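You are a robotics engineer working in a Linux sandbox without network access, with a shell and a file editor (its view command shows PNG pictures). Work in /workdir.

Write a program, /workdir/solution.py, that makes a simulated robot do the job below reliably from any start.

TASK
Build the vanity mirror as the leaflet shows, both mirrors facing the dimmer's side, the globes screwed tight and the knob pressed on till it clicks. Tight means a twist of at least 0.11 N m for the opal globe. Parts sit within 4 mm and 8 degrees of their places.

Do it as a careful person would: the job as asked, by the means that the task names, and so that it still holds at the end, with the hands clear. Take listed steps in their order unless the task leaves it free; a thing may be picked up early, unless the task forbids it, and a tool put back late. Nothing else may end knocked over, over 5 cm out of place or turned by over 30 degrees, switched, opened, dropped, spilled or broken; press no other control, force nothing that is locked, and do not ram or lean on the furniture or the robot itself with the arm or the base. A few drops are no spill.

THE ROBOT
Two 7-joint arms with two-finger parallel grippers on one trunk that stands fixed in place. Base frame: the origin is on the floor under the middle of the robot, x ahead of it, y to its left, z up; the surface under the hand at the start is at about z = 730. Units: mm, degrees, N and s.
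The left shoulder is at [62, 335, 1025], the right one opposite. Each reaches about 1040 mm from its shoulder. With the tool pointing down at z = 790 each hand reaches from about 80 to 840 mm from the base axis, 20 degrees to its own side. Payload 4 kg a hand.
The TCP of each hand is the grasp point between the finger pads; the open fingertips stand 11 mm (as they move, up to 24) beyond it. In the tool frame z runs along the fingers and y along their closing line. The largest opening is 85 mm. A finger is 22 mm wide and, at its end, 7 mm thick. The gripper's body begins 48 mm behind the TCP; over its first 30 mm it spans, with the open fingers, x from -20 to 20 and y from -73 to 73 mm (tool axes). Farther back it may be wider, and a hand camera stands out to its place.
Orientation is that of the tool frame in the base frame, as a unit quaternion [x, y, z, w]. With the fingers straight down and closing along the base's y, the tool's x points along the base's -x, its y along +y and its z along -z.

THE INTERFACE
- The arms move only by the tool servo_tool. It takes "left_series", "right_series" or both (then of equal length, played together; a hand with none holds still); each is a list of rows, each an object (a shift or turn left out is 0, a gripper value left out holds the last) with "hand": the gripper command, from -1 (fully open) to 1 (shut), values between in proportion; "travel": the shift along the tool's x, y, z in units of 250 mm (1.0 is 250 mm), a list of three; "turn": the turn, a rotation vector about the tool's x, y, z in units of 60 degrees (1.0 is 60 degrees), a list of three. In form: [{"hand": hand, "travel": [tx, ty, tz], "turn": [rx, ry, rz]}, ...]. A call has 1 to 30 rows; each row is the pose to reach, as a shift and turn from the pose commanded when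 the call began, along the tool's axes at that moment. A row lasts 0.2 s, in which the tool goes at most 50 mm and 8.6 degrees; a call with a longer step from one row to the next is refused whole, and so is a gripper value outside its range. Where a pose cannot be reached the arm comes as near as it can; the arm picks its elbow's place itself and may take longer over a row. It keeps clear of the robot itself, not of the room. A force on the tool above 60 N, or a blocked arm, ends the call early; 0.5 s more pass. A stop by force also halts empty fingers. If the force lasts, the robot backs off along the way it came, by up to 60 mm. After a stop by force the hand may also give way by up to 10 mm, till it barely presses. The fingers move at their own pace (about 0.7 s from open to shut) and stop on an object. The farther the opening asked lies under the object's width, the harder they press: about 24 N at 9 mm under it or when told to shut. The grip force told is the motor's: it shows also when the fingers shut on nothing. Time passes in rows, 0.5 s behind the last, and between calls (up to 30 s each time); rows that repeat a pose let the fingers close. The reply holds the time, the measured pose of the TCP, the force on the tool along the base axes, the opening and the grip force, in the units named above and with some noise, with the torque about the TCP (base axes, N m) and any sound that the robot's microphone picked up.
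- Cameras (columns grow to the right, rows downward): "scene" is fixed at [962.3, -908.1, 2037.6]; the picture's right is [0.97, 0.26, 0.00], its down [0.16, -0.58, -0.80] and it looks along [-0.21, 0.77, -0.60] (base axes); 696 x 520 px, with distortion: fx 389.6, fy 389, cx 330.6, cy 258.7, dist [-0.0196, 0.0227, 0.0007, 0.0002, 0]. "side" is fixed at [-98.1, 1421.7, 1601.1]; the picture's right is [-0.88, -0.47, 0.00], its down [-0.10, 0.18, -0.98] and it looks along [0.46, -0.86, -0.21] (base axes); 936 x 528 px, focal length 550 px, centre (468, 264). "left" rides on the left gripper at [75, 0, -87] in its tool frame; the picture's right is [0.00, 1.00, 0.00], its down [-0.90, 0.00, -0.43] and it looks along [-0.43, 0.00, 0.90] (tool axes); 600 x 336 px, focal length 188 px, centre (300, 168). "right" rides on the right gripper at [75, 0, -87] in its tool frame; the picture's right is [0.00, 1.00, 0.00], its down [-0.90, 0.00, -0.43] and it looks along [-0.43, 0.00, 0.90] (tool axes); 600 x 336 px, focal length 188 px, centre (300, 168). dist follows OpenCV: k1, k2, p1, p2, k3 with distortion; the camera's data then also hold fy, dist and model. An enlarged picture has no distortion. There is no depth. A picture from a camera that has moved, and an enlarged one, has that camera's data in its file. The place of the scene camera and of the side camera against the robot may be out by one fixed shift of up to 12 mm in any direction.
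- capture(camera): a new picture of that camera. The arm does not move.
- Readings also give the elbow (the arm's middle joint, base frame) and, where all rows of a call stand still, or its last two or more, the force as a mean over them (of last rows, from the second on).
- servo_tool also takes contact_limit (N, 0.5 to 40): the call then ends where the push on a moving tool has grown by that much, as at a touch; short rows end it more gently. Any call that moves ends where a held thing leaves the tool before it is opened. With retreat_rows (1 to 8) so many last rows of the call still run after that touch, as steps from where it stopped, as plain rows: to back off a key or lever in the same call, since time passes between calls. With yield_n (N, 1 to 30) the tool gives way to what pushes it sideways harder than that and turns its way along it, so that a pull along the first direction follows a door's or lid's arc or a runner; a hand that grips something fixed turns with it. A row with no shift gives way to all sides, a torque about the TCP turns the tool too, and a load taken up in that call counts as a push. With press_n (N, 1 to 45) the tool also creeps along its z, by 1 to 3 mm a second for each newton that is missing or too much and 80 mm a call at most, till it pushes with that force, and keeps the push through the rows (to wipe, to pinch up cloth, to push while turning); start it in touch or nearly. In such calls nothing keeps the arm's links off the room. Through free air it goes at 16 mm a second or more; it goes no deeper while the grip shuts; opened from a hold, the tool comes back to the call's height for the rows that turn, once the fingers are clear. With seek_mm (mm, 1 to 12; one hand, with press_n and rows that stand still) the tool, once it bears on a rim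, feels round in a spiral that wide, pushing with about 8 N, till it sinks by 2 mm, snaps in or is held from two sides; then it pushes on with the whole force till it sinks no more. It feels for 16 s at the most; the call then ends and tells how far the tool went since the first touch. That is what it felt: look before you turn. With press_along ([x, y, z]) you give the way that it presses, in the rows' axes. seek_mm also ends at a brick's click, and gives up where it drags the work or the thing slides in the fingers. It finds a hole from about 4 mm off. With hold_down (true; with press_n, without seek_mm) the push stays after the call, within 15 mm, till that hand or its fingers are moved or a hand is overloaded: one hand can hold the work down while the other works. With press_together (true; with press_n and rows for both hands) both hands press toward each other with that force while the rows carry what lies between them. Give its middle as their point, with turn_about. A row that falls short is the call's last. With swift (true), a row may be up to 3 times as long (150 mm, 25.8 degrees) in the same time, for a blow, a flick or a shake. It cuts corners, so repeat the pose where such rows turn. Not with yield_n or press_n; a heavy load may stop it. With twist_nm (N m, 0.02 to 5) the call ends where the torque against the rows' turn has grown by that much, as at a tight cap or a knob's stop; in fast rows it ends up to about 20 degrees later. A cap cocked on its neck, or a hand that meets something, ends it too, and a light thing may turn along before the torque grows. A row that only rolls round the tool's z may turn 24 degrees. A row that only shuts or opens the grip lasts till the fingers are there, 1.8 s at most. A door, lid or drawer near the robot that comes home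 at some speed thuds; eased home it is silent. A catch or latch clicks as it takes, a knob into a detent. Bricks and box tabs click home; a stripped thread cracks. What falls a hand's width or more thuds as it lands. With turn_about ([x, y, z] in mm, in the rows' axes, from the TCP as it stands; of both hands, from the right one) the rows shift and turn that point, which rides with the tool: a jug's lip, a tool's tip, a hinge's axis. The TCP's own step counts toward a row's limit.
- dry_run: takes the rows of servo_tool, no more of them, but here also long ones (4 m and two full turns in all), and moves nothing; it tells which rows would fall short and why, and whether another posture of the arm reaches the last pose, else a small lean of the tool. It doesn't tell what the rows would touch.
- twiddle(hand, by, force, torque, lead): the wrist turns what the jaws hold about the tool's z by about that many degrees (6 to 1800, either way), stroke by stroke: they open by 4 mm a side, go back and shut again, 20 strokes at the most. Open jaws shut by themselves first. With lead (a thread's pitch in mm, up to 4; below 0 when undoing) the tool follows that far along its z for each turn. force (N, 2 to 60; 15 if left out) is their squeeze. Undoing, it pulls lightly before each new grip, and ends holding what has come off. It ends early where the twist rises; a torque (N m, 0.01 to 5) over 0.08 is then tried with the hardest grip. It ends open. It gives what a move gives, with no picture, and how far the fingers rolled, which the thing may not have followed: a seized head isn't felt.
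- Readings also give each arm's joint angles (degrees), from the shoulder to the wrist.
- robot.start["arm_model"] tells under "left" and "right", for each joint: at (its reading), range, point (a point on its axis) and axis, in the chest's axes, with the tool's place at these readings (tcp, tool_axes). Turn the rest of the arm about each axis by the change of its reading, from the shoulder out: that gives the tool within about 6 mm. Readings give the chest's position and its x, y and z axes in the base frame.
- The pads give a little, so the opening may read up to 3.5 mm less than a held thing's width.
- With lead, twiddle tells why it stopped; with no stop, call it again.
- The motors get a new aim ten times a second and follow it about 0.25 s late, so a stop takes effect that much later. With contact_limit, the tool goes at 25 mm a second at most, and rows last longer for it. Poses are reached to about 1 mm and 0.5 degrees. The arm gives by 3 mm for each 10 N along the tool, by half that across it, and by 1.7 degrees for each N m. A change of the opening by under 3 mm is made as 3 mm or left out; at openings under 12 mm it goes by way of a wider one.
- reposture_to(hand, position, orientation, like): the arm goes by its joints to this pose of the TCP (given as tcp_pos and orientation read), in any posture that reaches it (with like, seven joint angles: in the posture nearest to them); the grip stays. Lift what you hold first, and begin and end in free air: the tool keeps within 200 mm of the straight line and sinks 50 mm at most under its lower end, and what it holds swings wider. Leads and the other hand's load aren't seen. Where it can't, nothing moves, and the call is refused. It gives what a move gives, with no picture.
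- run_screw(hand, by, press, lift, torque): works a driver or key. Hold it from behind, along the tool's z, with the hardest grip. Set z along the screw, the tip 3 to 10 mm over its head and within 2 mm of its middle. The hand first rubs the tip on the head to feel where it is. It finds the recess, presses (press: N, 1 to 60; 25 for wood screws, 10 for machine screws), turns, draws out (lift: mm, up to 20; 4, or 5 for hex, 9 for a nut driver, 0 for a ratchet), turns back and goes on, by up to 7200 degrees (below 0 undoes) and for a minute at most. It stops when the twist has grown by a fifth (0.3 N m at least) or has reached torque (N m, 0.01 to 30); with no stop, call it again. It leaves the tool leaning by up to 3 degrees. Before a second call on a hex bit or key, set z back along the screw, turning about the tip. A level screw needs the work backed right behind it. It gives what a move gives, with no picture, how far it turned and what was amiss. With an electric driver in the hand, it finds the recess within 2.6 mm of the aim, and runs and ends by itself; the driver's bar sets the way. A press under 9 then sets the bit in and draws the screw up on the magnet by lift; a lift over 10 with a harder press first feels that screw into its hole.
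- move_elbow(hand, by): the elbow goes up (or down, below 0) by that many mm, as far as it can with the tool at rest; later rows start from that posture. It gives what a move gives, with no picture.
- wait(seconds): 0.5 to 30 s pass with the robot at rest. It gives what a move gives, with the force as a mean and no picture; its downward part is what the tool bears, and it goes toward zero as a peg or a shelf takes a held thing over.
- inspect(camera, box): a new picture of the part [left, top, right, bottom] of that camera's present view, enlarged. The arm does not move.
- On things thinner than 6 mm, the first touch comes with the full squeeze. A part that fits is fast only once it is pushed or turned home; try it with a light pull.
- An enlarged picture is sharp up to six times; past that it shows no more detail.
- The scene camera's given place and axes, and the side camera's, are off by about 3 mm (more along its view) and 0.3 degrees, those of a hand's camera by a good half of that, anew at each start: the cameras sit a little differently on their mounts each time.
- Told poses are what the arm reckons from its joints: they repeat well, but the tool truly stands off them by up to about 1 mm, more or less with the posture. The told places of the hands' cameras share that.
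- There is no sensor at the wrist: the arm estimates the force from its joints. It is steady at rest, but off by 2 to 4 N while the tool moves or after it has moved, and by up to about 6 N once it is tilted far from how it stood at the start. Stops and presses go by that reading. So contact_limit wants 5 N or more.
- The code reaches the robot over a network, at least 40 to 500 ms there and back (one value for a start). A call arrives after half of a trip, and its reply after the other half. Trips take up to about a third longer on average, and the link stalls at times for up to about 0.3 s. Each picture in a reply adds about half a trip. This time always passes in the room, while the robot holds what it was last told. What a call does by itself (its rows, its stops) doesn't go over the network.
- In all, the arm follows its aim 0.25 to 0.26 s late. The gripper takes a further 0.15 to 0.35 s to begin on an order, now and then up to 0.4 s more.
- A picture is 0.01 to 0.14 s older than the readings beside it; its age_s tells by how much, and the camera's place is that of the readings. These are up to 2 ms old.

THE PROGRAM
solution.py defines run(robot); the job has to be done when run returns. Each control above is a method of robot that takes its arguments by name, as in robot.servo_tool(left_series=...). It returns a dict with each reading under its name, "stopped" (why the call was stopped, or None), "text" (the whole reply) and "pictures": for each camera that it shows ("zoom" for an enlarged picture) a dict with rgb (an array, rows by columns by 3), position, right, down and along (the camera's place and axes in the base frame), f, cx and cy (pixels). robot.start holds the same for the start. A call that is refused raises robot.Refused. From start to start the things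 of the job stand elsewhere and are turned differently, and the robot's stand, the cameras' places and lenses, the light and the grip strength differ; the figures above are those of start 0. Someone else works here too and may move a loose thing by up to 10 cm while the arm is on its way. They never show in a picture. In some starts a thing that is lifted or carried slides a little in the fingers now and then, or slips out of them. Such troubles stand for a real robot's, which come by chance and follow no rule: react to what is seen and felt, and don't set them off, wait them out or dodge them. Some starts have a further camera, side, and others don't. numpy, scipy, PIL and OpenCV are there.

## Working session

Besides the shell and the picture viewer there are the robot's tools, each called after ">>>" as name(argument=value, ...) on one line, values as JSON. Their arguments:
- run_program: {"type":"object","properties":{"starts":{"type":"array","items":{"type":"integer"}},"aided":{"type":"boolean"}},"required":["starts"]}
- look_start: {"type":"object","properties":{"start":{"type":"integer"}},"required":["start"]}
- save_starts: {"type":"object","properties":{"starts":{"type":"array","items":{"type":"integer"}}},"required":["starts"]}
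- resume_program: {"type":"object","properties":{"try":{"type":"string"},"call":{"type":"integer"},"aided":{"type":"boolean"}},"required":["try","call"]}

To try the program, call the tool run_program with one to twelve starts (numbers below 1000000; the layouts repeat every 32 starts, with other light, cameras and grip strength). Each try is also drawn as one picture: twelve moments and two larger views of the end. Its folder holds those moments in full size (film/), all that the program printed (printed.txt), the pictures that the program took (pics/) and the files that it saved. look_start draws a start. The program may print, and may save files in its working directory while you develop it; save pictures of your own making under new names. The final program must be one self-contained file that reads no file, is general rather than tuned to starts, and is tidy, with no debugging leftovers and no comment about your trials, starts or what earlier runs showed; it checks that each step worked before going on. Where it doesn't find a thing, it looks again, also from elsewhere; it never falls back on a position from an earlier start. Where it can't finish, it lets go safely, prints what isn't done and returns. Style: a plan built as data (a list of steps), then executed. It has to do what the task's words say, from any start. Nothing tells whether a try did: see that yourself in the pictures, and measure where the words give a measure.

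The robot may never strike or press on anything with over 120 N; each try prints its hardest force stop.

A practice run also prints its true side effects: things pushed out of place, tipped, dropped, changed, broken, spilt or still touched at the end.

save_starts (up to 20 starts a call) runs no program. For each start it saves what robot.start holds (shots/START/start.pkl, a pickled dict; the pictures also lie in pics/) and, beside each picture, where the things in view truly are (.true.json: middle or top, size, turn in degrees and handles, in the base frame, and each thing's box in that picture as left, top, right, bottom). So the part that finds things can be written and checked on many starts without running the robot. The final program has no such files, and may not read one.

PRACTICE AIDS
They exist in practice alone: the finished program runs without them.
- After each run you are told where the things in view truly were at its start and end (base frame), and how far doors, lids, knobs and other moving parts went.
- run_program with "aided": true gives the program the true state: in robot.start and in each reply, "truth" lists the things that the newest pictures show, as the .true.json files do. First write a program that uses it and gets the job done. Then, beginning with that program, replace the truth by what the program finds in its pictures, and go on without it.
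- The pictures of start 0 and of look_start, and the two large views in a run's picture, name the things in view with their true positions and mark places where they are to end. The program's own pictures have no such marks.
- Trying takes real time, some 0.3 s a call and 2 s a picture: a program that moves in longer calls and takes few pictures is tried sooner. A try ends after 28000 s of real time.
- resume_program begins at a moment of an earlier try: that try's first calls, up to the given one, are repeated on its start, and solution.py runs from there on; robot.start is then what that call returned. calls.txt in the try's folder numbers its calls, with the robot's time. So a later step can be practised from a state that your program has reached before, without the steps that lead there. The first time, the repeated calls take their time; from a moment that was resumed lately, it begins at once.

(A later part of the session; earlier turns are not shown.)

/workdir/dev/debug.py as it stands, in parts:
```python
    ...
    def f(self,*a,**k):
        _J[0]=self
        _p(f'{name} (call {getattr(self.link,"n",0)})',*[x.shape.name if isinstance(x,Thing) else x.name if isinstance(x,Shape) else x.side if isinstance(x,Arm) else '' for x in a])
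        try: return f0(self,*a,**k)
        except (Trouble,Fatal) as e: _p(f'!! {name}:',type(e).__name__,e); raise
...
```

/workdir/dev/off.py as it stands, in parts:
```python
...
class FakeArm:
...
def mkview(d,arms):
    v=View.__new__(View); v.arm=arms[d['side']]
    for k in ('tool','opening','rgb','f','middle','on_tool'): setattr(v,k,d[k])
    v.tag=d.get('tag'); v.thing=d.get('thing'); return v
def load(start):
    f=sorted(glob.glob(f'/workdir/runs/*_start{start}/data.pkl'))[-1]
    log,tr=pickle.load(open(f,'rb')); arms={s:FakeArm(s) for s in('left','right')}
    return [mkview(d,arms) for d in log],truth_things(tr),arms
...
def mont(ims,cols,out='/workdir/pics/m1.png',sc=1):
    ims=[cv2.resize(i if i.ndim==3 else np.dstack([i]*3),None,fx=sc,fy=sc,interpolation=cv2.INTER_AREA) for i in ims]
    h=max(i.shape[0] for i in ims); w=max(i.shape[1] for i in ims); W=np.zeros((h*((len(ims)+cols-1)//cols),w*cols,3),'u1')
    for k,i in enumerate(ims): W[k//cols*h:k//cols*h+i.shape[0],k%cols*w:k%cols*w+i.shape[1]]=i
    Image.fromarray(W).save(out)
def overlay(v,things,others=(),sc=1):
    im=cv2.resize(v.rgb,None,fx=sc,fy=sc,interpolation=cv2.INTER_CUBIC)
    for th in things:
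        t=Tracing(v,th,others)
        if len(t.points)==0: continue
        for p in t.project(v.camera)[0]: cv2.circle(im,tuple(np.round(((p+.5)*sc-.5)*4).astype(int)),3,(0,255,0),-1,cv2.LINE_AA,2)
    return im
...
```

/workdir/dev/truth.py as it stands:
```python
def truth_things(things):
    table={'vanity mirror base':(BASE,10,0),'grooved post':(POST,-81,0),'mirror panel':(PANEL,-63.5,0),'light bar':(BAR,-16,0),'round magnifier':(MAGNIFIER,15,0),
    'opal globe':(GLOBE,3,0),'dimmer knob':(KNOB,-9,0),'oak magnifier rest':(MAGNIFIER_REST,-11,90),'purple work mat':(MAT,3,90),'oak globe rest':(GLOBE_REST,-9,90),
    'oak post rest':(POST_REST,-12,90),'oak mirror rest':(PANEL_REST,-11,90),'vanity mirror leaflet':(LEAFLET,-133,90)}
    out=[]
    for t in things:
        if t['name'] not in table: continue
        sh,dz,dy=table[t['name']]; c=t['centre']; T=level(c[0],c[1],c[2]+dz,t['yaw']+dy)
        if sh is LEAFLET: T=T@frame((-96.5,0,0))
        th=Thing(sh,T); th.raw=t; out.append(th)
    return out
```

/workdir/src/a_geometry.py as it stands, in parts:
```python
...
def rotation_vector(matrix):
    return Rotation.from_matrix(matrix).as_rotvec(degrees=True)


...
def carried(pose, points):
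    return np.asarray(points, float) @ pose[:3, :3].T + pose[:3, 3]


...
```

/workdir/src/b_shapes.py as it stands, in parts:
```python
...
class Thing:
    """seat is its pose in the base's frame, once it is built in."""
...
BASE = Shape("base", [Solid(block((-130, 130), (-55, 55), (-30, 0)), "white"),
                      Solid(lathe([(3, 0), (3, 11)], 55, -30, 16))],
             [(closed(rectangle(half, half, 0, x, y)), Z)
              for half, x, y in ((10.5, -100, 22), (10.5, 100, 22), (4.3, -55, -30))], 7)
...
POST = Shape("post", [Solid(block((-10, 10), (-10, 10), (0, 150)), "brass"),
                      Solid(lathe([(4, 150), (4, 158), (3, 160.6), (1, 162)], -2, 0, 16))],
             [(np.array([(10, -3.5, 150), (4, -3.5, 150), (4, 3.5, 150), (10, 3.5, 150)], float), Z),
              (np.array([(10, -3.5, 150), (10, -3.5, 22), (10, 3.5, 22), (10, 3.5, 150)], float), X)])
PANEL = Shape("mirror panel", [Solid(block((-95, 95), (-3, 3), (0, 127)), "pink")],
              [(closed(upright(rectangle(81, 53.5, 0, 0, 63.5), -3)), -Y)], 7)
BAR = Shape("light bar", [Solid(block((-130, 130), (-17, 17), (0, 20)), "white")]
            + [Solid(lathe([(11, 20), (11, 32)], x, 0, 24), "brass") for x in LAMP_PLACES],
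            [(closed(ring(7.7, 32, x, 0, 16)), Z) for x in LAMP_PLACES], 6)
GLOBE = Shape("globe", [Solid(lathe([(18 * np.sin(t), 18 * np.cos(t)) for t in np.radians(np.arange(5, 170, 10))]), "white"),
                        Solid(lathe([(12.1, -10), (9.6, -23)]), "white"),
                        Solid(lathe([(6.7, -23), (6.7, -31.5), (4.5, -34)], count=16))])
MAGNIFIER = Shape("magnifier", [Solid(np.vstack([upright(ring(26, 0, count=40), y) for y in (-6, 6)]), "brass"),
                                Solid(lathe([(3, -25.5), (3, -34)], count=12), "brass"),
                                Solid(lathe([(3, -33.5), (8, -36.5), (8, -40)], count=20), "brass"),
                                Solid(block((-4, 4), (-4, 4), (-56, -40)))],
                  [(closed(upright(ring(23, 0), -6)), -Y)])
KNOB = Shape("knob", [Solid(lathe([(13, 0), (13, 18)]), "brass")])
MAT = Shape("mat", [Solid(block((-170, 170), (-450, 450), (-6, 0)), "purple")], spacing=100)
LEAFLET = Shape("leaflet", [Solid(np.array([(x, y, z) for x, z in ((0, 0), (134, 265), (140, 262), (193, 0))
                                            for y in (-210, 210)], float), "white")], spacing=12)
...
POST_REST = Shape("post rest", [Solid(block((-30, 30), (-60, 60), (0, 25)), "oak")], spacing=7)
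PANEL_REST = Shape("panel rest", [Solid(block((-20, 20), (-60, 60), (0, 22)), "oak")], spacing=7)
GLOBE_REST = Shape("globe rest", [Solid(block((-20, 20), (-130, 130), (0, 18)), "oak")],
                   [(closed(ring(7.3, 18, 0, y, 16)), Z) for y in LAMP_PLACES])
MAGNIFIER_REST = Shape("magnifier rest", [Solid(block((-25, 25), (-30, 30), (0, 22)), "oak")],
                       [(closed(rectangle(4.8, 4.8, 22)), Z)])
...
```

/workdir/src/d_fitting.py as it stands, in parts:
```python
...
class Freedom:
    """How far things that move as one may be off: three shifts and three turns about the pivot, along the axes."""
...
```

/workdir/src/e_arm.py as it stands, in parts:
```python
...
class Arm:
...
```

```bash
cd /workdir && cut -c1-250 runs/011_start0/debug.txt; wc -l src/*
```

```text
[   0.0] take_stock (call 0)
[  41.6]     find base [('[510.5  29.9 767.4] yaw 5.7 tilt 0.2', 'TRUE d=[ 0.6 -0.   1.9] yaw 5.0 tilt 0')]
[  41.6]     find leaflet [('[695.1  71.3 734.4] yaw 0.8 tilt 0.9', 'TRUE d=[3.6 4.4 2.4] yaw -89.0 tilt 0')]
[  41.6]     find light bar [('[ 685.4 -279.4  733.8] yaw 54.2 tilt 2.0', 'TRUE d=[ 2.  -1.2 -1.2] yaw 54.0 tilt 3')]
[  41.6]     find post [('[407.6 263.9 736.7] yaw -0.3 tilt 0.7', 'TRUE d=[-1.7 -1.5 -4.3] yaw 179.0 tilt 0'), ('[410.7 338.  741.7] yaw 3.0 tilt 0.5', 'TRUE d=[-0.3  1.3  0.7] yaw -91.0 tilt 0')]
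[  41.6]     find mirror panel [('[565.5 350.6 752.5] yaw 89.3 tilt 0.6', 'TRUE d=[-1.1  1.2 12. ] yaw -91.0 tilt 0')]
[  41.6]     find post rest [('[409.4 301.9 736.1] yaw -0.6 tilt 0.4', 'TRUE d=[-0.5  0.8  0.6] yaw -91.0 tilt 0')]
[  41.6]     find globe rest [('[ 514.5 -222.   736.8] yaw -0.3 tilt 0.4', '')]
[  41.6]     find magnifier rest [('[ 404.3 -250.3  738. ] yaw -0.4 tilt 0.1', '')]
[  41.6]     find globe [('[ 446.3 -293.2  757.7] yaw -84.0 tilt 70.0', 'TRUE d=[ 1.7 -1.6  5. ] yaw -165.0 tilt 71'), ('[ 414.3 -354.1  757.4] yaw 86.3 tilt 69.8', 'TRUE d=[ 1.7 -1.7  4.7] yaw -67.0 tilt 70'), ('[346.1 -83.9 756.1] yaw 1.0 tilt 1.1'
[  41.6]     find magnifier [('[ 337.4 -306.6  786.5] yaw 100.5 tilt 5.6', 'TRUE d=[-1.9 -2.3 -5.5] yaw 100.0 tilt 0')]
[  41.6]     find knob [('[ 442.1 -106.8  736. ] yaw 1.9 tilt 2.1', 'TRUE d=[ 0.9 -1.5 -0. ] yaw 76.0 tilt 0')]
[  41.6] calibrate (call 22)
[  92.0]     best#80+2 v[9, 10, 11, 12] base seen 8820 e 0.91 c 0.91 m 0.74 q 0.88 [510.9  30.7 766.6] yaw 5.5 tilt 0.0 moved 1.2/0.3 TRUE d=[0.9 0.7 1.1] yaw 5.0 tilt 0
[  92.0]     fit#82 v[9, 10, 11, 12] base seen 13184 e 0.92 c 0.92 m 0.75 q 0.89 [511.1  30.8 766.8] yaw 5.4 tilt 0.0 moved 0.3/0.1 TRUE d=[1.1 0.8 1.3] yaw 5.0 tilt 0
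[  92.0]     fit#82 v[9, 10, 11, 12] globe rest seen 7550 e 0.92 c 0.93 m 0.70 q 0.89 [ 514.5 -219.4  737.2] yaw -0.6 tilt 0.4 moved 2.6/0.3 TRUE d=[1.5 0.7 1.2] yaw -91.0 tilt 0
[  92.0]     fit#82 v[9, 10, 11, 12] magnifier rest seen 1457 e 0.94 c 0.75 m 0.80 q 0.84 [ 404.2 -248.1  736.8] yaw -0.7 tilt 0.1 moved 2.5/0.3 
[  92.0]     fit#82 v[9, 10, 11, 12] post rest seen 2498 e 0.95 c 0.57 m 0.50 q 0.78 [409.9 302.6 737.2] yaw -0.5 tilt 0.7 moved 1.4/0.4 TRUE d=[-0.   1.5  1.7] yaw -91.0 tilt 0
[  92.0]     fit#83 v[0, 1, 2, 3] mat seen 5862 e 0.95 c 0.94 m 0.50 q 0.93 [492.8  71.  735.3] yaw -0.6 tilt 0.0 moved 1.0/0.0 TRUE d=[ 0.8  1.  -0.7] yaw -91.0 tilt 0
[  92.0]     fit#84 v[0, 1, 2, 3] leaflet seen 1916 e 0.90 c 0.98 m 0.50 q 0.89 [694.8  69.3 734.6] yaw 0.9 tilt 2.3 moved 2.1/1.6 TRUE d=[6.5 0.8 0.1] yaw -89.0 tilt 0
[  92.0]     fit#85 v[0, 1, 2, 3] light bar seen 2640 e 0.86 c 0.92 m 0.77 q 0.83 [ 685.2 -277.4  734.6] yaw 53.9 tilt 2.9 moved 2.1/1.2 TRUE d=[ 2.   0.6 -0.4] yaw 54.0 tilt 3
[  92.0]     fit#86 v[0, 1, 2, 3] post seen 1206 e 0.69 c 0.77 m 0.16 q 0.63 [409.3 266.2 737.6] yaw 1.0 tilt 0.1 moved 3.0/1.5 TRUE d=[-0.7  0.1 -3.4] yaw 179.0 tilt 0
[  92.0]     fit#87 v[0, 1, 2, 3] post seen 625 e 0.68 c 0.77 m 0.14 q 0.62 [410.8 336.  741.5] yaw 3.0 tilt 0.4 moved 1.9/0.8 TRUE d=[-0.4  0.5  0.5] yaw -91.0 tilt 0
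[  92.0]     fit#88 v[0, 1, 2, 3] mirror panel seen 1715 e 0.64 c 0.33 m 0.44 q 0.47 [565.4 349.7 753.3] yaw 89.4 tilt 0.3 moved 1.2/0.3 TRUE d=[-0.9  0.5 12.8] yaw -91.0 tilt 0
[  92.0]     fit#89 v[0, 1, 2, 3] globe seen 433 e 0.86 c 0.94 m 0.50 q 0.84 [ 446.6 -290.6  756.9] yaw -85.0 tilt 68.7 moved 2.7/1.5 TRUE d=[2.1 0.9 3.9] yaw -165.0 tilt 71
[  92.0]     fit#90 v[0, 1, 2, 3] globe seen 336 e 0.91 c 0.92 m 0.50 q 0.88 [ 414.4 -351.7  757.9] yaw 86.7 tilt 69.3 moved 2.5/0.6 TRUE d=[1.7 0.8 5. ] yaw -67.0 tilt 70
[  92.0]     fit#91 v[0, 1, 2, 3] globe seen 498 e 0.70 c 0.78 m 0.50 q 0.63 [346.2 -81.2 754.5] yaw 0.7 tilt 8.2 moved 3.2/8.0 TRUE d=[-0.1  6.7 -3.5] yaw -143.0 tilt 71
[  92.0]     fit#92 v[0, 1, 2, 3] globe seen 619 e 0.51 c 0.69 m 0.50 q 0.45 [ 341.3 -171.3  759.4] yaw -97.3 tilt 66.7 moved 5.2/4.1 TRUE d=[10.3  8.   6.3] yaw 169.0 tilt 70
[  92.0]     fit#93 v[0, 1, 2, 3] magnifier seen 451 e 0.75 c 0.57 m 0.77 q 0.62 [ 337.7 -304.2  786.6] yaw 100.6 tilt 8.1 moved 2.4/4.6 TRUE d=[-1.3 -1.1 -5.3] yaw 100.0 tilt 0
[  92.0]     fit#94 v[0, 1, 2, 3] knob seen 559 e 0.86 c 0.63 m 0.50 q 0.74 [ 441.8 -103.9  736.1] yaw 2.5 tilt 0.4 moved 2.9/2.3 TRUE d=[0.7 1.1 0.1] yaw 76.0 tilt 0
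[  92.0]     fit#95 v[0, 1, 2, 3] panel rest seen 985 e 0.94 c 0.77 m 0.50 q 0.85 [565.7 350.4 738.8] yaw 179.4 tilt 0.7 moved 8.7/0.2 TRUE d=[-0.4  1.3  2.8] yaw -91.0 tilt 0
[  92.0] build_in (call 42) post  
[  92.0] locate_base (call 42)
[  95.5]     fit#96 v[17] base seen 1266 e 0.91 c 1.00 m 0.67 q 0.91 [511.7  31.4 766.4] yaw 5.4 tilt 0.1 moved 1.0/0.1 TRUE d=[1.7 1.4 0.9] yaw 5.0 tilt 0
[  95.5]   plan post [409. 266. 819.] cost 13.0 cpu 0.0 left direct lean 0 tilt 0
[  95.5]   plan post [411. 337. 823.] cost 13.0 cpu 0.0 left direct lean 0 tilt 0
[  95.5] examine (call 44) post
[ 103.6]     best#97+3 v[18, 19] post seen 714 e 0.72 c 0.64 m 0.36 q 0.62 [409.6 268.8 740.4] yaw 1.4 tilt 0.7 moved 3.9/0.8 TRUE d=[-0.1  1.9 -0.6] yaw 179.0 tilt 0
[ 103.6]     best#100+4 v[18, 19] post seen 533 e 0.86 c 0.64 m 0.77 q 0.74 [409.8 268.4 740.8] yaw -178.6 tilt 0.5 moved 0.6/180.0 TRUE d=[ 0.1  1.7 -0.2] yaw 179.0 tilt 0
[ 103.6]   plan post [410. 268. 822.] cost 13.0 cpu 0.0 left direct lean 1 tilt 0
[ 103.6] pick_up (call 49) post 
[ 120.6]     fit#104 v[20] post seen 208 e 0.90 c 0.57 m 0.87 q 0.74 [409.9 268.6 740.7] yaw 179.4 tilt 0.3 moved 0.3/2.0 TRUE d=[-0.1  2.2 -0.3] yaw 179.0 tilt 0
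[ 128.2] put_down (call 59) left 
[ 135.4] sight (call 61) left 
[ 135.4]     fit#105 v[21, 22] post seen 400 e 0.96 c 0.36 m 0.86 q 0.72 [410.5  45.8 800. ] yaw 5.5 tilt 1.3 moved 1.5/1.2 TRUE d=[-0.8 -2.  -1. ] yaw 5.0 tilt 1
[ 135.4]     fit#106 v[21, 22] post seen 401 e 0.96 c 0.36 m 0.86 q 0.72 [410.4  45.7 799.6] yaw 5.4 tilt 1.4 moved 0.5/0.1 TRUE d=[-0.9 -2.3 -1.4] yaw 5.0 tilt 1
[ 135.4]     fit#106 v[21, 22] base seen 1632 e 0.93 c 0.99 m 0.82 q 0.93 [509.9  29.9 766.2] yaw 5.5 tilt 0.2 moved 2.4/0.1 TRUE d=[-0.1 -0.1  0.7] yaw 5.0 tilt 0
[ 137.6] sight (call 64) left 
[ 137.6]     fit#107 v[23, 24] post seen 416 e 0.96 c 0.38 m 0.84 q 0.72 [408.4  43.2 773.2] yaw 5.5 tilt 0.1 moved 0.5/0.2 TRUE d=[-0.8 -2.8 -1.8] yaw 5.0 tilt 1
[ 137.6]     fit#108 v[23, 24] post seen 417 e 0.96 c 0.38 m 0.84 q 0.72 [408.3  43.1 773.2] yaw 5.6 tilt 0.1 moved 0.1/0.1 TRUE d=[-0.9 -2.9 -1.8] yaw 5.0 tilt 1
[ 137.6]     fit#108 v[23, 24] base seen 1469 e 0.92 c 0.99 m 0.80 q 0.92 [509.7  29.9 766. ] yaw 5.5 tilt 0.3 moved 0.3/0.1 TRUE d=[-0.3 -0.1  0.5] yaw 5.0 tilt 0
[ 137.6] lower (call 66) left 
[ 142.0] sight (call 68) left 
[ 142.0]     fit#109 v[25, 26] post seen 354 e 0.97 c 0.58 m 0.87 q 0.80 [407.8  42.2 742.4] yaw 5.7 tilt 0.4 moved 0.9/0.5 TRUE d=[-0.2 -2.1 -2.6] yaw 5.0 tilt 2
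[ 142.0]     fit#110 v[25, 26] post seen 354 e 0.97 c 0.58 m 0.87 q 0.80 [407.8  42.2 742.4] yaw 5.8 tilt 0.4 moved 0.0/0.1 TRUE d=[-0.2 -2.1 -2.6] yaw 5.0 tilt 2
[ 142.0]     fit#110 v[25, 26] base seen 1210 e 0.89 c 0.99 m 0.82 q 0.88 [509.6  29.9 765.8] yaw 5.5 tilt 0.3 moved 0.1/0.1 TRUE d=[-0.3 -0.1  0.3] yaw 5.0 tilt 0
[ 142.0] let_go (call 70) left
[ 146.3] check_seat (call 73) post  
[ 146.3]     fit#111 v[27] post seen 211 e 0.98 c 0.62 m 0.84 q 0.83 [408.   41.1 743. ] yaw 5.6 tilt 0.1 moved 1.1/0.4 TRUE d=[-0.9 -1.8 -1. ] yaw 5.0 tilt 0
[ 146.3]     fit#111 v[27] base seen 1200 e 0.92 c 0.99 m 0.78 q 0.92 [509.7  30.  766. ] yaw 5.5 tilt 0.3 moved 0.2/0.1 TRUE d=[-0.3 -0.   0.5] yaw 5.0 tilt 0
[ 146.3] build_in (call 73) post  
[ 146.3] locate_base (call 73)
[ 149.6]     fit#112 v[28] base seen 1608 e 0.86 c 0.91 m 0.80 q 0.83 [509.5  30.1 766.2] yaw 5.5 tilt 0.5 moved 0.3/0.3 TRUE d=[-0.4  0.   0.7] yaw 5.0 tilt 0
[ 149.6] examine (call 76) post
[ 155.1]     best#113+3 v[29, 30] post seen 525 e 0.81 c 0.56 m 0.38 q 0.66 [410.8 334.1 739.2] yaw 1.3 tilt 0.3 moved 3.1/1.7 TRUE d=[-0.4 -1.5 -1.8] yaw -91.0 tilt 0
[ 155.1]     best#116+4 v[29, 30] post seen 507 e 0.86 c 0.54 m 0.75 q 0.70 [410.7 334.1 739.1] yaw -89.7 tilt 0.1 moved 0.1/91.1 TRUE d=[-0.4 -1.8 -1.9] yaw -91.0 tilt 0
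[ 155.1]   plan post [411. 334. 820.] cost 13.0 cpu 0.0 left direct lean 0 tilt 0
[ 155.1] pick_up (call 80) post 
[ 162.6]     fit#120 v[31] post seen 210 e 0.93 c 0.84 m 0.80 q 0.87 [408.9 336.5 739.2] yaw -90.4 tilt 0.1 moved 3.0/0.7 TRUE d=[-2.3  0.5 -1.8] yaw -91.0 tilt 0
[ 170.7] put_down (call 87) left 
[ 174.5] sight (call 88) left 
[ 174.5]     fit#121 v[32, 33] post seen 440 e 0.95 c 0.41 m 0.86 q 0.73 [608.7  60.8 802. ] yaw -174.3 tilt 1.7 moved 1.1/1.0 TRUE d=[ 0.2  2.7 -2.1] yaw -175.0 tilt 1
[ 174.5]     fit#122 v[32, 33] post seen 444 e 0.95 c 0.41 m 0.85 q 0.73 [608.8  61.  801.5] yaw -174.3 tilt 1.7 moved 0.5/0.0 TRUE d=[ 0.3  2.9 -2.5] yaw -175.0 tilt 1
[ 174.5]     fit#122 v[32, 33] base seen 2366 e 0.90 c 0.93 m 0.80 q 0.88 [510.8  30.5 767.3] yaw 5.3 tilt 0.9 moved 1.7/0.6 TRUE d=[0.8 0.4 1.8] yaw 5.0 tilt 0
[ 177.0] sight (call 91) left 
[ 177.0]     fit#123 v[34, 35] post seen 476 e 0.95 c 0.41 m 0.88 q 0.73 [608.5  60.6 775.4] yaw -174.7 tilt 1.1 moved 0.6/0.2 TRUE d=[-0.3  2.9 -1.6] yaw -175.0 tilt 0
[ 177.0]     fit#124 v[34, 35] post seen 476 e 0.95 c 0.41 m 0.88 q 0.73 [608.5  60.5 775.6] yaw -174.7 tilt 1.1 moved 0.2/0.0 TRUE d=[-0.3  2.8 -1.4] yaw -175.0 tilt 0
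[ 177.0]     fit#124 v[34, 35] base seen 2254 e 0.88 c 0.92 m 0.81 q 0.86 [510.9  30.7 767.1] yaw 5.3 tilt 0.7 moved 0.3/0.2 TRUE d=[0.9 0.6 1.6] yaw 5.0 tilt 0
[ 177.0] lower (call 93) left 
[ 181.6] sight (call 95) left 
[ 181.6]     fit#125 v[36, 37] post seen 386 e 0.93 c 0.56 m 0.86 q 0.77 [608.6  62.1 743.7] yaw -174.7 tilt 0.6 moved 1.1/0.1 TRUE d=[ 0.4  3.  -2.3] yaw -175.0 tilt 1
[ 181.6]     fit#126 v[36, 37] post seen 386 e 0.93 c 0.55 m 0.86 q 0.77 [608.5  62.1 743.5] yaw -174.7 tilt 0.7 moved 0.2/0.1 TRUE d=[ 0.3  3.  -2.5] yaw -175.0 tilt 1
[ 181.6]     fit#126 v[36, 37] base seen 2163 e 0.88 c 0.91 m 0.81 q 0.85 [510.8  30.7 767.1] yaw 5.2 tilt 0.8 moved 0.1/0.1 TRUE d=[0.8 0.6 1.6] yaw 5.0 tilt 0
[ 181.6] let_go (call 97) left
[ 185.8] check_seat (call 100) post  
[ 185.8]     fit#127 v[38] post seen 211 e 0.92 c 0.59 m 0.81 q 0.77 [609.   61.2 744. ] yaw -174.9 tilt 0.6 moved 1.4/0.2 TRUE d=[0.7 0.9 0. ] yaw -175.0 tilt 0
[ 185.8]     fit#127 v[38] base seen 1634 e 0.88 c 0.93 m 0.81 q 0.86 [511.   30.5 767.1] yaw 5.3 tilt 0.7 moved 0.3/0.2 TRUE d=[1.  0.4 1.6] yaw 5.0 tilt 0
[ 185.8] build_in (call 100) mirror panel  
[ 185.8] locate_base (call 100)
[ 190.7]     fit#128 v[39] base seen 1671 e 0.89 c 0.85 m 0.80 q 0.84 [510.2  29.8 767.3] yaw 5.3 tilt 0.6 moved 1.1/0.1 TRUE d=[ 0.2 -0.3  1.8] yaw 5.0 tilt 0
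[ 190.7] examine (call 103) mirror panel
[ 196.8]     best#129+3 v[40, 41] mirror panel seen 1015 e 0.99 c 0.28 m 0.50 q 0.70 [565.8 349.3 742.1] yaw 89.4 tilt 0.1 moved 11.2/0.3 TRUE d=[-0.2  0.4  1.6] yaw -91.0 tilt 0
[ 196.8]     best#132+2 v[40, 41] mirror panel seen 1351 e 0.97 c 0.28 m 0.87 q 0.69 [565.8 349.4 741.7] yaw -90.6 tilt 0.1 moved 0.4/180.0 TRUE d=[-0.2  0.4  1.2] yaw -91.0 tilt 0
[ 196.8]   plan mirror panel [566. 349. 805.] cost 0.0 cpu 0.0 left direct lean 0 tilt 0
[ 196.8] pick_up (call 107) mirror panel 
[ 207.4]     fit#134 v[42] mirror panel seen 375 e 0.99 c 0.61 m 0.50 q 0.84 [565.1 349.  741.8] yaw -90.6 tilt 0.1 moved 0.8/0.1 TRUE d=[-0.9  0.   1.3] yaw -91.0 tilt 0
[ 215.1] put_down (call 115) left 
[ 226.0] sight (call 118) left 
[ 226.0]     fit#135 v[43, 44] mirror panel seen 255 e 0.97 c 0.94 m 0.50 q 0.95 [510.1  51.5 942. ] yaw 5.8 tilt 1.4 moved 2.3/1.2 TRUE d=[0.8 0.4 0.5] yaw 6.0 tilt 1
[ 226.0]     best#136+15 v[43] mirror panel seen 140 e 0.98 c 0.90 m 0.50 q 0.94 [509.9  51.5 941.9] yaw 5.8 tilt 1.4 moved 0.2/0.1 TRUE d=[0.7 0.4 0.4] yaw 6.0 tilt 1
[ 226.0]     fit#151 v[43, 44] mirror panel seen 275 e 0.97 c 0.94 m 0.50 q 0.95 [510.8  51.5 941.8] yaw 5.9 tilt 1.8 moved 0.9/0.5 TRUE d=[1.  0.3 0.3] yaw 6.0 tilt 1
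[ 226.0]     fit#151 v[43, 44] base seen 1880 e 0.92 c 0.87 m 0.70 q 0.88 [510.1  30.1 767.5] yaw 5.4 tilt 0.5 moved 0.3/0.2 TRUE d=[0.1 0.  2. ] yaw 5.0 tilt 0
[ 228.6] sight (call 121) left 
[ 228.6]     fit#152 v[45, 46] mirror panel seen 301 e 0.97 c 0.88 m 0.50 q 0.93 [507.8  51.6 914.5] yaw 5.4 tilt 0.7 moved 0.4/0.1 TRUE d=[ 1.  -0.6 -1. ] yaw 5.0 tilt 2
[ 228.6]     fit#153 v[45, 46] mirror panel seen 301 e 0.97 c 0.88 m 0.50 q 0.93 [507.5  51.5 914.4] yaw 5.4 tilt 0.8 moved 0.4/0.2 TRUE d=[ 0.8 -0.7 -1.1] yaw 5.0 tilt 2
[ 228.6]     fit#153 v[45, 46] base seen 1848 e 0.92 c 0.87 m 0.61 q 0.87 [510.2  30.1 767.3] yaw 5.5 tilt 0.8 moved 0.2/0.3 TRUE d=[ 0.3 -0.1  1.8] yaw 5.0 tilt 0
[ 228.6] lower (call 123) left 
[ 233.6]   call 125 servo_tool {'contact_limit': 6.0} stopped: stopped in row 14 (left hand): the force on the tool changed by as much as was asked; the commanded pose now lies on the row's line, as far along as the tool got heard: None pos [509.6, 5
[ 242.0]   call 126 servo_tool {'press_n': 8, 'press_along': [-0.02670065477083021, 0.014782826010896187, 0.999534163042935], 'seek_mm': 3} stopped: stopped in row 3 (left hand): it sank and bears again, or is held from two sides; the commanded pose 
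[ 243.3]   call 127 servo_tool {'contact_limit': 6.0} stopped: stopped in row 3 (left hand): the force on the tool changed by as much as was asked; the commanded pose now lies on the row's line, as far along as the tool got heard: None pos [533.0, 56
[ 254.2]   call 128 servo_tool {'press_n': 8, 'press_along': [-0.16665932719753712, 0.022398725334379532, 0.9857600954397875], 'seek_mm': 3} stopped: stopped in row 3 (left hand): it sank and bears again, or is held from two sides; the commanded pose
[ 255.5]   call 129 servo_tool {'contact_limit': 6.0} stopped: stopped in row 3 (left hand): the force on the tool changed by as much as was asked; the commanded pose now lies on the row's line, as far along as the tool got heard: None pos [533.7, 56
[ 272.8]   call 130 servo_tool {'press_n': 8, 'press_along': [-0.17449979710023247, 0.018802711460538496, 0.9844776680319922], 'seek_mm': 3} stopped: None heard: None pos [534.9, 57.2, 967.4] F [-8.1, 0.7, 6.5] w 6.1 {'the left tool went since the fi
[ 273.7] sight (call 131) left 
[ 273.7]     fit#154 v[47, 48] mirror panel seen 224 e 0.91 c 0.72 m 0.50 q 0.81 [499.1  51.1 852.2] yaw 4.4 tilt 18.4 moved 17.3/9.2 TRUE d=[ 2.9  0.  -0.6] yaw 4.0 tilt 25
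[ 273.7]     best#155+15 v[47] mirror panel seen 146 e 0.95 c 0.85 m 0.50 q 0.90 [486.5  50.2 854.7] yaw 4.3 tilt 24.3 moved 12.9/6.0 TRUE d=[-3.6 -0.4 -0.4] yaw 4.0 tilt 25
[ 273.7]     fit#170 v[47, 48] mirror panel seen 231 e 0.95 c 0.73 m 0.50 q 0.84 [486.7  50.2 854.6] yaw 4.2 tilt 24.2 moved 0.3/0.1 TRUE d=[-3.5 -0.4 -0.5] yaw 4.0 tilt 25
[ 273.7]     fit#170 v[47, 48] base seen 1626 e 0.91 c 0.85 m 0.73 q 0.86 [511.1  30.2 767.1] yaw 5.4 tilt 1.0 moved 0.9/0.3 TRUE d=[1.1 0.  1.6] yaw 5.0 tilt 0
[ 279.6] sight (call 135) left 
[ 279.6]     fit#171 v[49, 50] mirror panel seen 230 e 0.93 c 0.93 m 0.50 q 0.90 [510.2  51.6 915.8] yaw 5.3 tilt 1.3 moved 1.6/0.4 TRUE d=[-0.8  0.1 -0.7] yaw 5.0 tilt 2
[ 279.6]     fit#172 v[49, 50] mirror panel seen 222 e 0.93 c 0.94 m 0.50 q 0.91 [510.3  51.6 916.1] yaw 5.3 tilt 1.3 moved 0.4/0.1 TRUE d=[-0.6  0.  -0.4] yaw 5.0 tilt 2
[ 279.6]     fit#172 v[49, 50] base seen 1797 e 0.94 c 0.86 m 0.86 q 0.89 [510.2  30.2 767.4] yaw 5.4 tilt 0.6 moved 1.0/0.5 TRUE d=[-0.8  0.1  1.9] yaw 5.0 tilt 0
[ 279.6] lower (call 137) left 
[ 294.5] sight (call 140) left 
[ 294.5]     fit#173 v[51, 52] mirror panel seen 182 e 0.97 c 0.90 m 0.50 q 0.93 [508.2  52.5 765.8] yaw 5.5 tilt 0.4 moved 0.3/0.3 TRUE d=[-0.8 -0.1 -0.7] yaw 5.0 tilt 1
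[ 294.5]     fit#174 v[51, 52] mirror panel seen 195 e 0.97 c 0.91 m 0.50 q 0.93 [508.1  52.5 766.3] yaw 5.5 tilt 0.4 moved 0.5/0.1 TRUE d=[-1.  -0.1 -0.2] yaw 5.0 tilt 1
[ 294.5]     fit#174 v[51, 52] base seen 1242 e 0.97 c 0.98 m 0.88 q 0.96 [510.2  30.5 767. ] yaw 5.4 tilt 1.1 moved 0.5/0.5 TRUE d=[-0.8  0.3  1.5] yaw 5.0 tilt 0
[ 294.5] let_go (call 142) left
[ 298.5] check_seat (call 145) mirror panel  
[ 298.5]     fit#175 v[53] mirror panel seen 329 e 0.96 c 0.97 m 0.50 q 0.95 [508.3  51.3 766.7] yaw 5.6 tilt 0.7 moved 1.1/1.0 TRUE d=[-1.3 -0.3  1.2] yaw 5.0 tilt 0
[ 298.5]     fit#175 v[53] base seen 1295 e 0.94 c 0.88 m 0.82 q 0.89 [510.4  30.3 766.9] yaw 5.3 tilt 0.5 moved 0.3/0.5 TRUE d=[-0.6  0.2  1.4] yaw 5.0 tilt 0
[ 298.5] build_in (call 145) light bar  
[ 298.5] locate_base (call 145)
[ 301.7]     fit#176 v[54] base seen 1688 e 0.91 c 0.79 m 0.77 q 0.83 [510.1  30.3 767. ] yaw 5.4 tilt 0.5 moved 0.3/0.1 TRUE d=[-0.9  0.2  1.5] yaw 5.0 tilt 0
[ 301.7] examine (call 148) light bar
[ 316.4]     best#177+3 v[55, 56] light bar seen 2912 e 0.83 c 0.88 m 0.85 q 0.79 [ 685.  -277.7  734.1] yaw 54.0 tilt 2.8 moved 0.6/0.1 TRUE d=[ 1.7  0.3 -0.9] yaw 54.0 tilt 3
[ 316.4]     best#180+1 v[55, 56] light bar seen 2912 e 0.83 c 0.88 m 0.85 q 0.79 [ 685.  -277.7  734.1] yaw 54.0 tilt 2.8 moved 0.0/0.0 TRUE d=[ 1.7  0.3 -0.9] yaw 54.0 tilt 3
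[ 316.4]   plan light bar [ 686. -278.  750.] cost 0.7 cpu 0.0 right direct lean 3 tilt 0
[ 316.4] pick_up (call 154) light bar 
[ 326.7]     fit#181 v[57] light bar seen 1164 e 0.88 c 0.85 m 0.81 q 0.82 [ 685.  -277.4  734.2] yaw 54.0 tilt 2.8 moved 0.4/0.4 TRUE d=[ 1.7  0.5 -0.8] yaw 54.0 tilt 3
[ 334.6] put_down (call 162) right 
[ 348.7] sight (call 165) right 
[ 348.7]     fit#182 v[58, 59] light bar seen 874 e 0.76 c 0.60 m 0.84 q 0.64 [508.6  53.8 942.5] yaw 5.4 tilt 1.2 moved 1.3/1.3 TRUE d=[1.2 0.8 0.5] yaw 5.0 tilt 1
[ 348.7]     best#183+15 v[58] light bar seen 451 e 0.75 c 0.60 m 0.89 q 0.63 [508.3  53.7 941.1] yaw 5.4 tilt 0.4 moved 1.4/0.9 TRUE d=[ 1.2  0.7 -0.9] yaw 5.0 tilt 1
[ 348.7]     fit#198 v[58, 59] light bar seen 864 e 0.76 c 0.60 m 0.84 q 0.64 [508.6  54.  942.6] yaw 5.4 tilt 1.4 moved 1.5/1.0 TRUE d=[1.2 0.9 0.6] yaw 5.0 tilt 1
[ 348.7]     fit#198 v[58, 59] base seen 633 e 0.95 c 0.99 m 0.87 q 0.95 [511.7  31.3 766.7] yaw 5.3 tilt 0.5 moved 1.9/0.1 TRUE d=[0.7 1.2 1.2] yaw 5.0 tilt 0
[ 351.5] sight (call 168) right 
[ 351.5]     fit#199 v[60, 61] light bar seen 790 e 0.77 c 0.62 m 0.84 q 0.65 [509.5  54.9 912.8] yaw 5.3 tilt 0.7 moved 1.0/0.2 TRUE d=[1.5 1.1 0.8] yaw 5.0 tilt 2
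[ 351.5]     fit#200 v[60, 61] light bar seen 831 e 0.77 c 0.61 m 0.84 q 0.65 [509.5  54.6 912.9] yaw 5.2 tilt 1.0 moved 0.3/0.3 TRUE d=[1.5 0.9 0.9] yaw 5.0 tilt 2
[ 351.5]     fit#200 v[60, 61] base seen 628 e 0.97 c 1.00 m 0.85 q 0.96 [511.9  31.3 766.7] yaw 5.3 tilt 0.4 moved 0.2/0.0 TRUE d=[0.9 1.3 1.2] yaw 5.0 tilt 0
[ 351.5] lower (call 170) right 
[ 355.9]   call 172 servo_tool {'contact_limit': 6.0} stopped: stopped in row 7 (right hand): the force on the tool changed by as much as was asked; the commanded pose now lies on the row's line, as far along as the tool got heard: None pos [510.1, 5
[ 355.9] sight (call 172) right 
[ 355.9]     fit#201 v[62, 63] light bar seen 860 e 0.79 c 0.59 m 0.88 q 0.66 [510.2  55.2 895.5] yaw 5.1 tilt 1.4 moved 0.4/0.8 TRUE d=[0.9 0.4 1.5] yaw 5.0 tilt 1
[ 355.9]     fit#202 v[62, 63] light bar seen 860 e 0.78 c 0.59 m 0.87 q 0.65 [510.2  55.2 895.5] yaw 5.1 tilt 1.5 moved 0.1/0.2 TRUE d=[0.8 0.4 1.5] yaw 5.0 tilt 1
[ 355.9]     fit#202 v[62, 63] base seen 659 e 0.95 c 0.99 m 0.80 q 0.94 [511.9  31.3 766.8] yaw 5.3 tilt 0.4 moved 0.1/0.1 TRUE d=[0.9 1.3 1.3] yaw 5.0 tilt 0
[ 355.9] let_go (call 174) right
[ 360.1] check_seat (call 177) light bar  
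[ 360.1]     fit#203 v[64] light bar seen 1091 e 0.71 c 0.57 m 0.78 q 0.58 [509.6  54.1 894.5] yaw 5.4 tilt 0.9 moved 0.5/1.2 TRUE d=[1.5 0.9 0.5] yaw 5.0 tilt 0
[ 360.1]     fit#203 v[64] base seen 658 e 0.97 c 0.99 m 0.87 q 0.96 [511.9  31.6 767. ] yaw 5.3 tilt 0.4 moved 0.4/0.1 TRUE d=[0.9 1.6 1.5] yaw 5.0 tilt 0
[ 360.1] build_in (call 177) globe  
[ 360.1] locate_base (call 177)
[ 363.9]     fit#204 v[65] base seen 1760 e 0.85 c 0.76 m 0.85 q 0.77 [511.8  31.6 766.8] yaw 5.4 tilt 0.3 moved 0.2/0.1 TRUE d=[0.8 1.6 1.3] yaw 5.0 tilt 0
[ 363.9]   plan globe [ 446. -283.  754.] cost 20.7 cpu 0.2 right direct lean 34 tilt 35
[ 363.9]   plan globe [ 414. -359.  755.] cost 13.8 cpu 0.2 right direct lean 23 tilt 50
[ 363.9]   plan globe [346. -82. 747.] cost 0.1 cpu 0.0 left direct lean 8 tilt 0
[ 363.9]   plan globe [ 342. -164.  756.] cost 9.6 cpu 0.0 left direct lean 17 tilt 50
[ 363.9] examine (call 180) globe
[ 370.4]     best#205+3 v[66, 67] globe seen 248 e 0.84 c 0.90 m 0.50 q 0.81 [345.8 -81.  754.4] yaw -12.6 tilt 13.5 moved 0.5/16.8 TRUE d=[ 0.3  6.2 -3.4] yaw -143.0 tilt 71
[ 370.4]     best#208+1 v[66, 67] globe seen 248 e 0.84 c 0.90 m 0.50 q 0.81 [345.8 -81.  754.4] yaw -12.5 tilt 13.8 moved 0.0/0.3 TRUE d=[ 0.3  6.1 -3.4] yaw -143.0 tilt 71
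[ 370.4]   plan globe [346. -83. 747.] cost 1.1 cpu 0.0 right direct lean 14 tilt 0
[ 370.4] pick_up (call 184) globe 
[ 375.3]     fit#209 v[68] globe seen 112 e 0.92 c 0.94 m 0.50 q 0.90 [345.7 -80.8 754.4] yaw -12.4 tilt 13.8 moved 0.2/0.1 TRUE d=[ 0.3  6.4 -3.4] yaw -143.0 tilt 71
[ 383.0] put_down (call 191) right 
[ 387.5] sight (call 192) right 
[ 387.5]     fit#210 v[69, 70] globe seen 262 e 0.44 c 0.43 m 0.50 q 0.34 [408.1  45.  998.4] yaw 5.2 tilt 0.1 moved 2.2/0.1 TRUE d=[-5.9  2.  -2.6] yaw -52.0 tilt 57
[ 387.5]     best#211+15 v[69] globe seen 100 e 0.56 c 0.43 m 0.50 q 0.43 [408.1  45.1 998.4] yaw 5.2 tilt 14.0 moved 0.1/14.1 TRUE d=[-3.9  2.3 -2.4] yaw -52.0 tilt 57
[ 387.5]     fit#226 v[69, 70] globe seen 203 e 0.56 c 0.45 m 0.50 q 0.43 [408.4  45.  998.2] yaw 5.2 tilt 14.5 moved 0.4/0.4 TRUE d=[-3.6  2.2 -2.5] yaw -52.0 tilt 57
[ 387.5]     fit#226 v[69, 70] base seen 1758 e 0.82 c 0.71 m 0.85 q 0.72 [511.4  31.7 767.1] yaw 5.3 tilt 0.5 moved 0.5/0.2 TRUE d=[0.4 1.7 1.6] yaw 5.0 tilt 0
[ 390.1] sight (call 195) right 
[ 390.1]     fit#227 v[71, 72] globe seen 204 e 0.64 c 0.49 m 0.50 q 0.51 [406.4  45.2 971.9] yaw 5.2 tilt 0.2 moved 0.7/0.5 TRUE d=[-3.6  2.2 -1.1] yaw -41.0 tilt 43
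[ 390.1]     best#228+15 v[71] globe seen 96 e 0.69 c 0.50 m 0.50 q 0.55 [406.4  45.3 972.4] yaw 5.3 tilt 13.8 moved 0.5/13.6 TRUE d=[-1.6  2.4 -0.4] yaw -41.0 tilt 43
[ 390.1]     fit#243 v[71, 72] globe seen 197 e 0.67 c 0.50 m 0.50 q 0.54 [406.3  45.3 972.4] yaw 5.3 tilt 13.3 moved 0.2/0.5 TRUE d=[-1.9  2.5 -0.4] yaw -41.0 tilt 43
[ 390.1]     fit#243 v[71, 72] base seen 1241 e 0.69 c 0.73 m 0.57 q 0.62 [511.6  31.8 766. ] yaw 5.4 tilt 1.0 moved 1.2/0.6 TRUE d=[0.5 1.8 0.5] yaw 5.0 tilt 0
[ 390.1] lower (call 197) right 
[ 395.4] sight (call 199) right 
[ 395.4]     fit#244 v[73, 74] globe seen 195 e 0.45 c 0.34 m 0.50 q 0.33 [408.1  45.2 955. ] yaw 5.3 tilt 0.5 moved 1.1/0.4 TRUE d=[-2.   2.2 -1. ] yaw -34.0 tilt 30
[ 395.4]     best#245+15 v[73] globe seen 100 e 0.50 c 0.33 m 0.50 q 0.37 [408.2  45.2 953.6] yaw 5.3 tilt 15.0 moved 1.5/14.4 TRUE d=[-3.9  2.1 -2.2] yaw -34.0 tilt 30
[ 395.4] !! sight: Trouble the globe is not seen in the fingers
[ 395.4] !! put_down: Trouble the globe is not seen in the fingers
[ 395.4] !! build_in: Trouble the globe is not seen in the fingers
  117 src/a_geometry.py
  145 src/b_shapes.py
   81 src/c_pictures.py
  202 src/d_fitting.py
  179 src/e_arm.py
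  150 src/f_planning.py
   53 src/g_crew.py
  135 src/h_finding.py
  179 src/i_grasping.py
  114 src/j_watch.py
  227 src/k_job.py
 1582 total
```

```bash
cd /workdir && export PYTHONPATH=$PYTHONPATH:/workdir/dev && cat >> dev/off.py <<'E'
SH={s.name:s for s in (BASE,POST,PANEL,BAR,GLOBE,MAGNIFIER,KNOB,MAT,LEAFLET,POST_REST,PANEL_REST,GLOBE_REST,MAGNIFIER_REST)}
class Run:
    def __init__(s,pat):
        s.dir=sorted(glob.glob(f'/workdir/runs/{pat}'))[-1]
        s.raw,s.fits=pickle.load(open(s.dir+'/data.pkl','rb')); s.arms={k:FakeArm(k) for k in('left','right')}
        s.V=[mkview(d,s.arms) for d in s.raw]
        for v,d in zip(s.V,s.raw): v.truth=d['truth']
        for k,m in s.fits[-1]['mounts'].items(): s.arms[k].mount=m
    def case(s,i,when='after'):
        F=s.fits[i]; d={}
        def th(e): return d.setdefault(e[2],Thing(SH[e[0]],e[1].copy()))
        groups=[[th(e) for e in g] for g in F[when]]; others=[th(e) for e in F['others']]
        return [s.V[k] for k in F['views']],[Freedom(g,*f) for g,f in zip(groups,F['free'])],others,F['reach']
    def show(s,i,sc=1):
        V,Fr,O,_=s.case(i); th=[t for f in Fr for t in f.things]
        return [overlay(v,th,O+[t for t in th if t not in O],sc) for v in V]
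E
cat > /tmp/t1.py <<'E'
from off import *
R=Run('011*')
for k,a in R.arms.items(): print(k,np.round(a.mount[:3,3],2),np.round(rotation_vector(a.mount[:3,:3]),2), np.round(carried(a.mount,Arm.CAMERA[:3,3])-Arm.CAMERA[:3,3],2))
mont([R.show(108,2)[0],R.show(153,2)[0],R.show(200,2)[0]],1,sc=.9)
E
python /tmp/t1.py; grep -E "call 12[5-9]" runs/011_start0/debug.txt | sed 's/.*heard/heard/' | cut -c1-300
```

```text
left [-0.94 -0.26  0.07] [-0.05  0.12 -0.08] [-1.13 -0.44 -0.08]
right [-0.14 -1.25  0.1 ] [0.21 0.07 0.33] [-0.24 -0.5   0.01]
heard: None pos [509.6, 54.6, 1007.7] F [0.7, 1.1, -3.1] w 6.1 {'stopped in row 14 (left hand)': "the force on the tool changed by as much as was asked; the commanded pose now lies on the row's line, as far along as the tool got"}
heard: None pos [533.0, 57.0, 971.1] F [0.8, -0.2, 0.1] w 6.1 {'the left tool went since the first touch': [23.2, 2.7, -35.5], 'stopped in row 3 (left hand)': 'it sank and bears again, or is held from two sides; the commanded pose is now the measured one'}
heard: None pos [533.0, 56.8, 971.4] F [0.1, 0.2, -0.7] w 6.1 {'stopped in row 3 (left hand)': "the force on the tool changed by as much as was asked; the commanded pose now lies on the row's line, as far along as the tool got"}
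heard: None pos [533.7, 56.6, 969.0] F [-2.5, 1.1, -1.1] w 6.1 {'the left tool went since the first touch': [0.7, -0.2, -2.4], 'stopped in row 3 (left hand)': 'it sank and bears again, or is held from two sides; the commanded pose is now the measured one'}
heard: None pos [533.7, 56.3, 968.9] F [-3.1, 1.2, -0.7] w 6.1 {'stopped in row 3 (left hand)': "the force on the tool changed by as much as was asked; the commanded pose now lies on the row's line, as far along as the tool got"}
```

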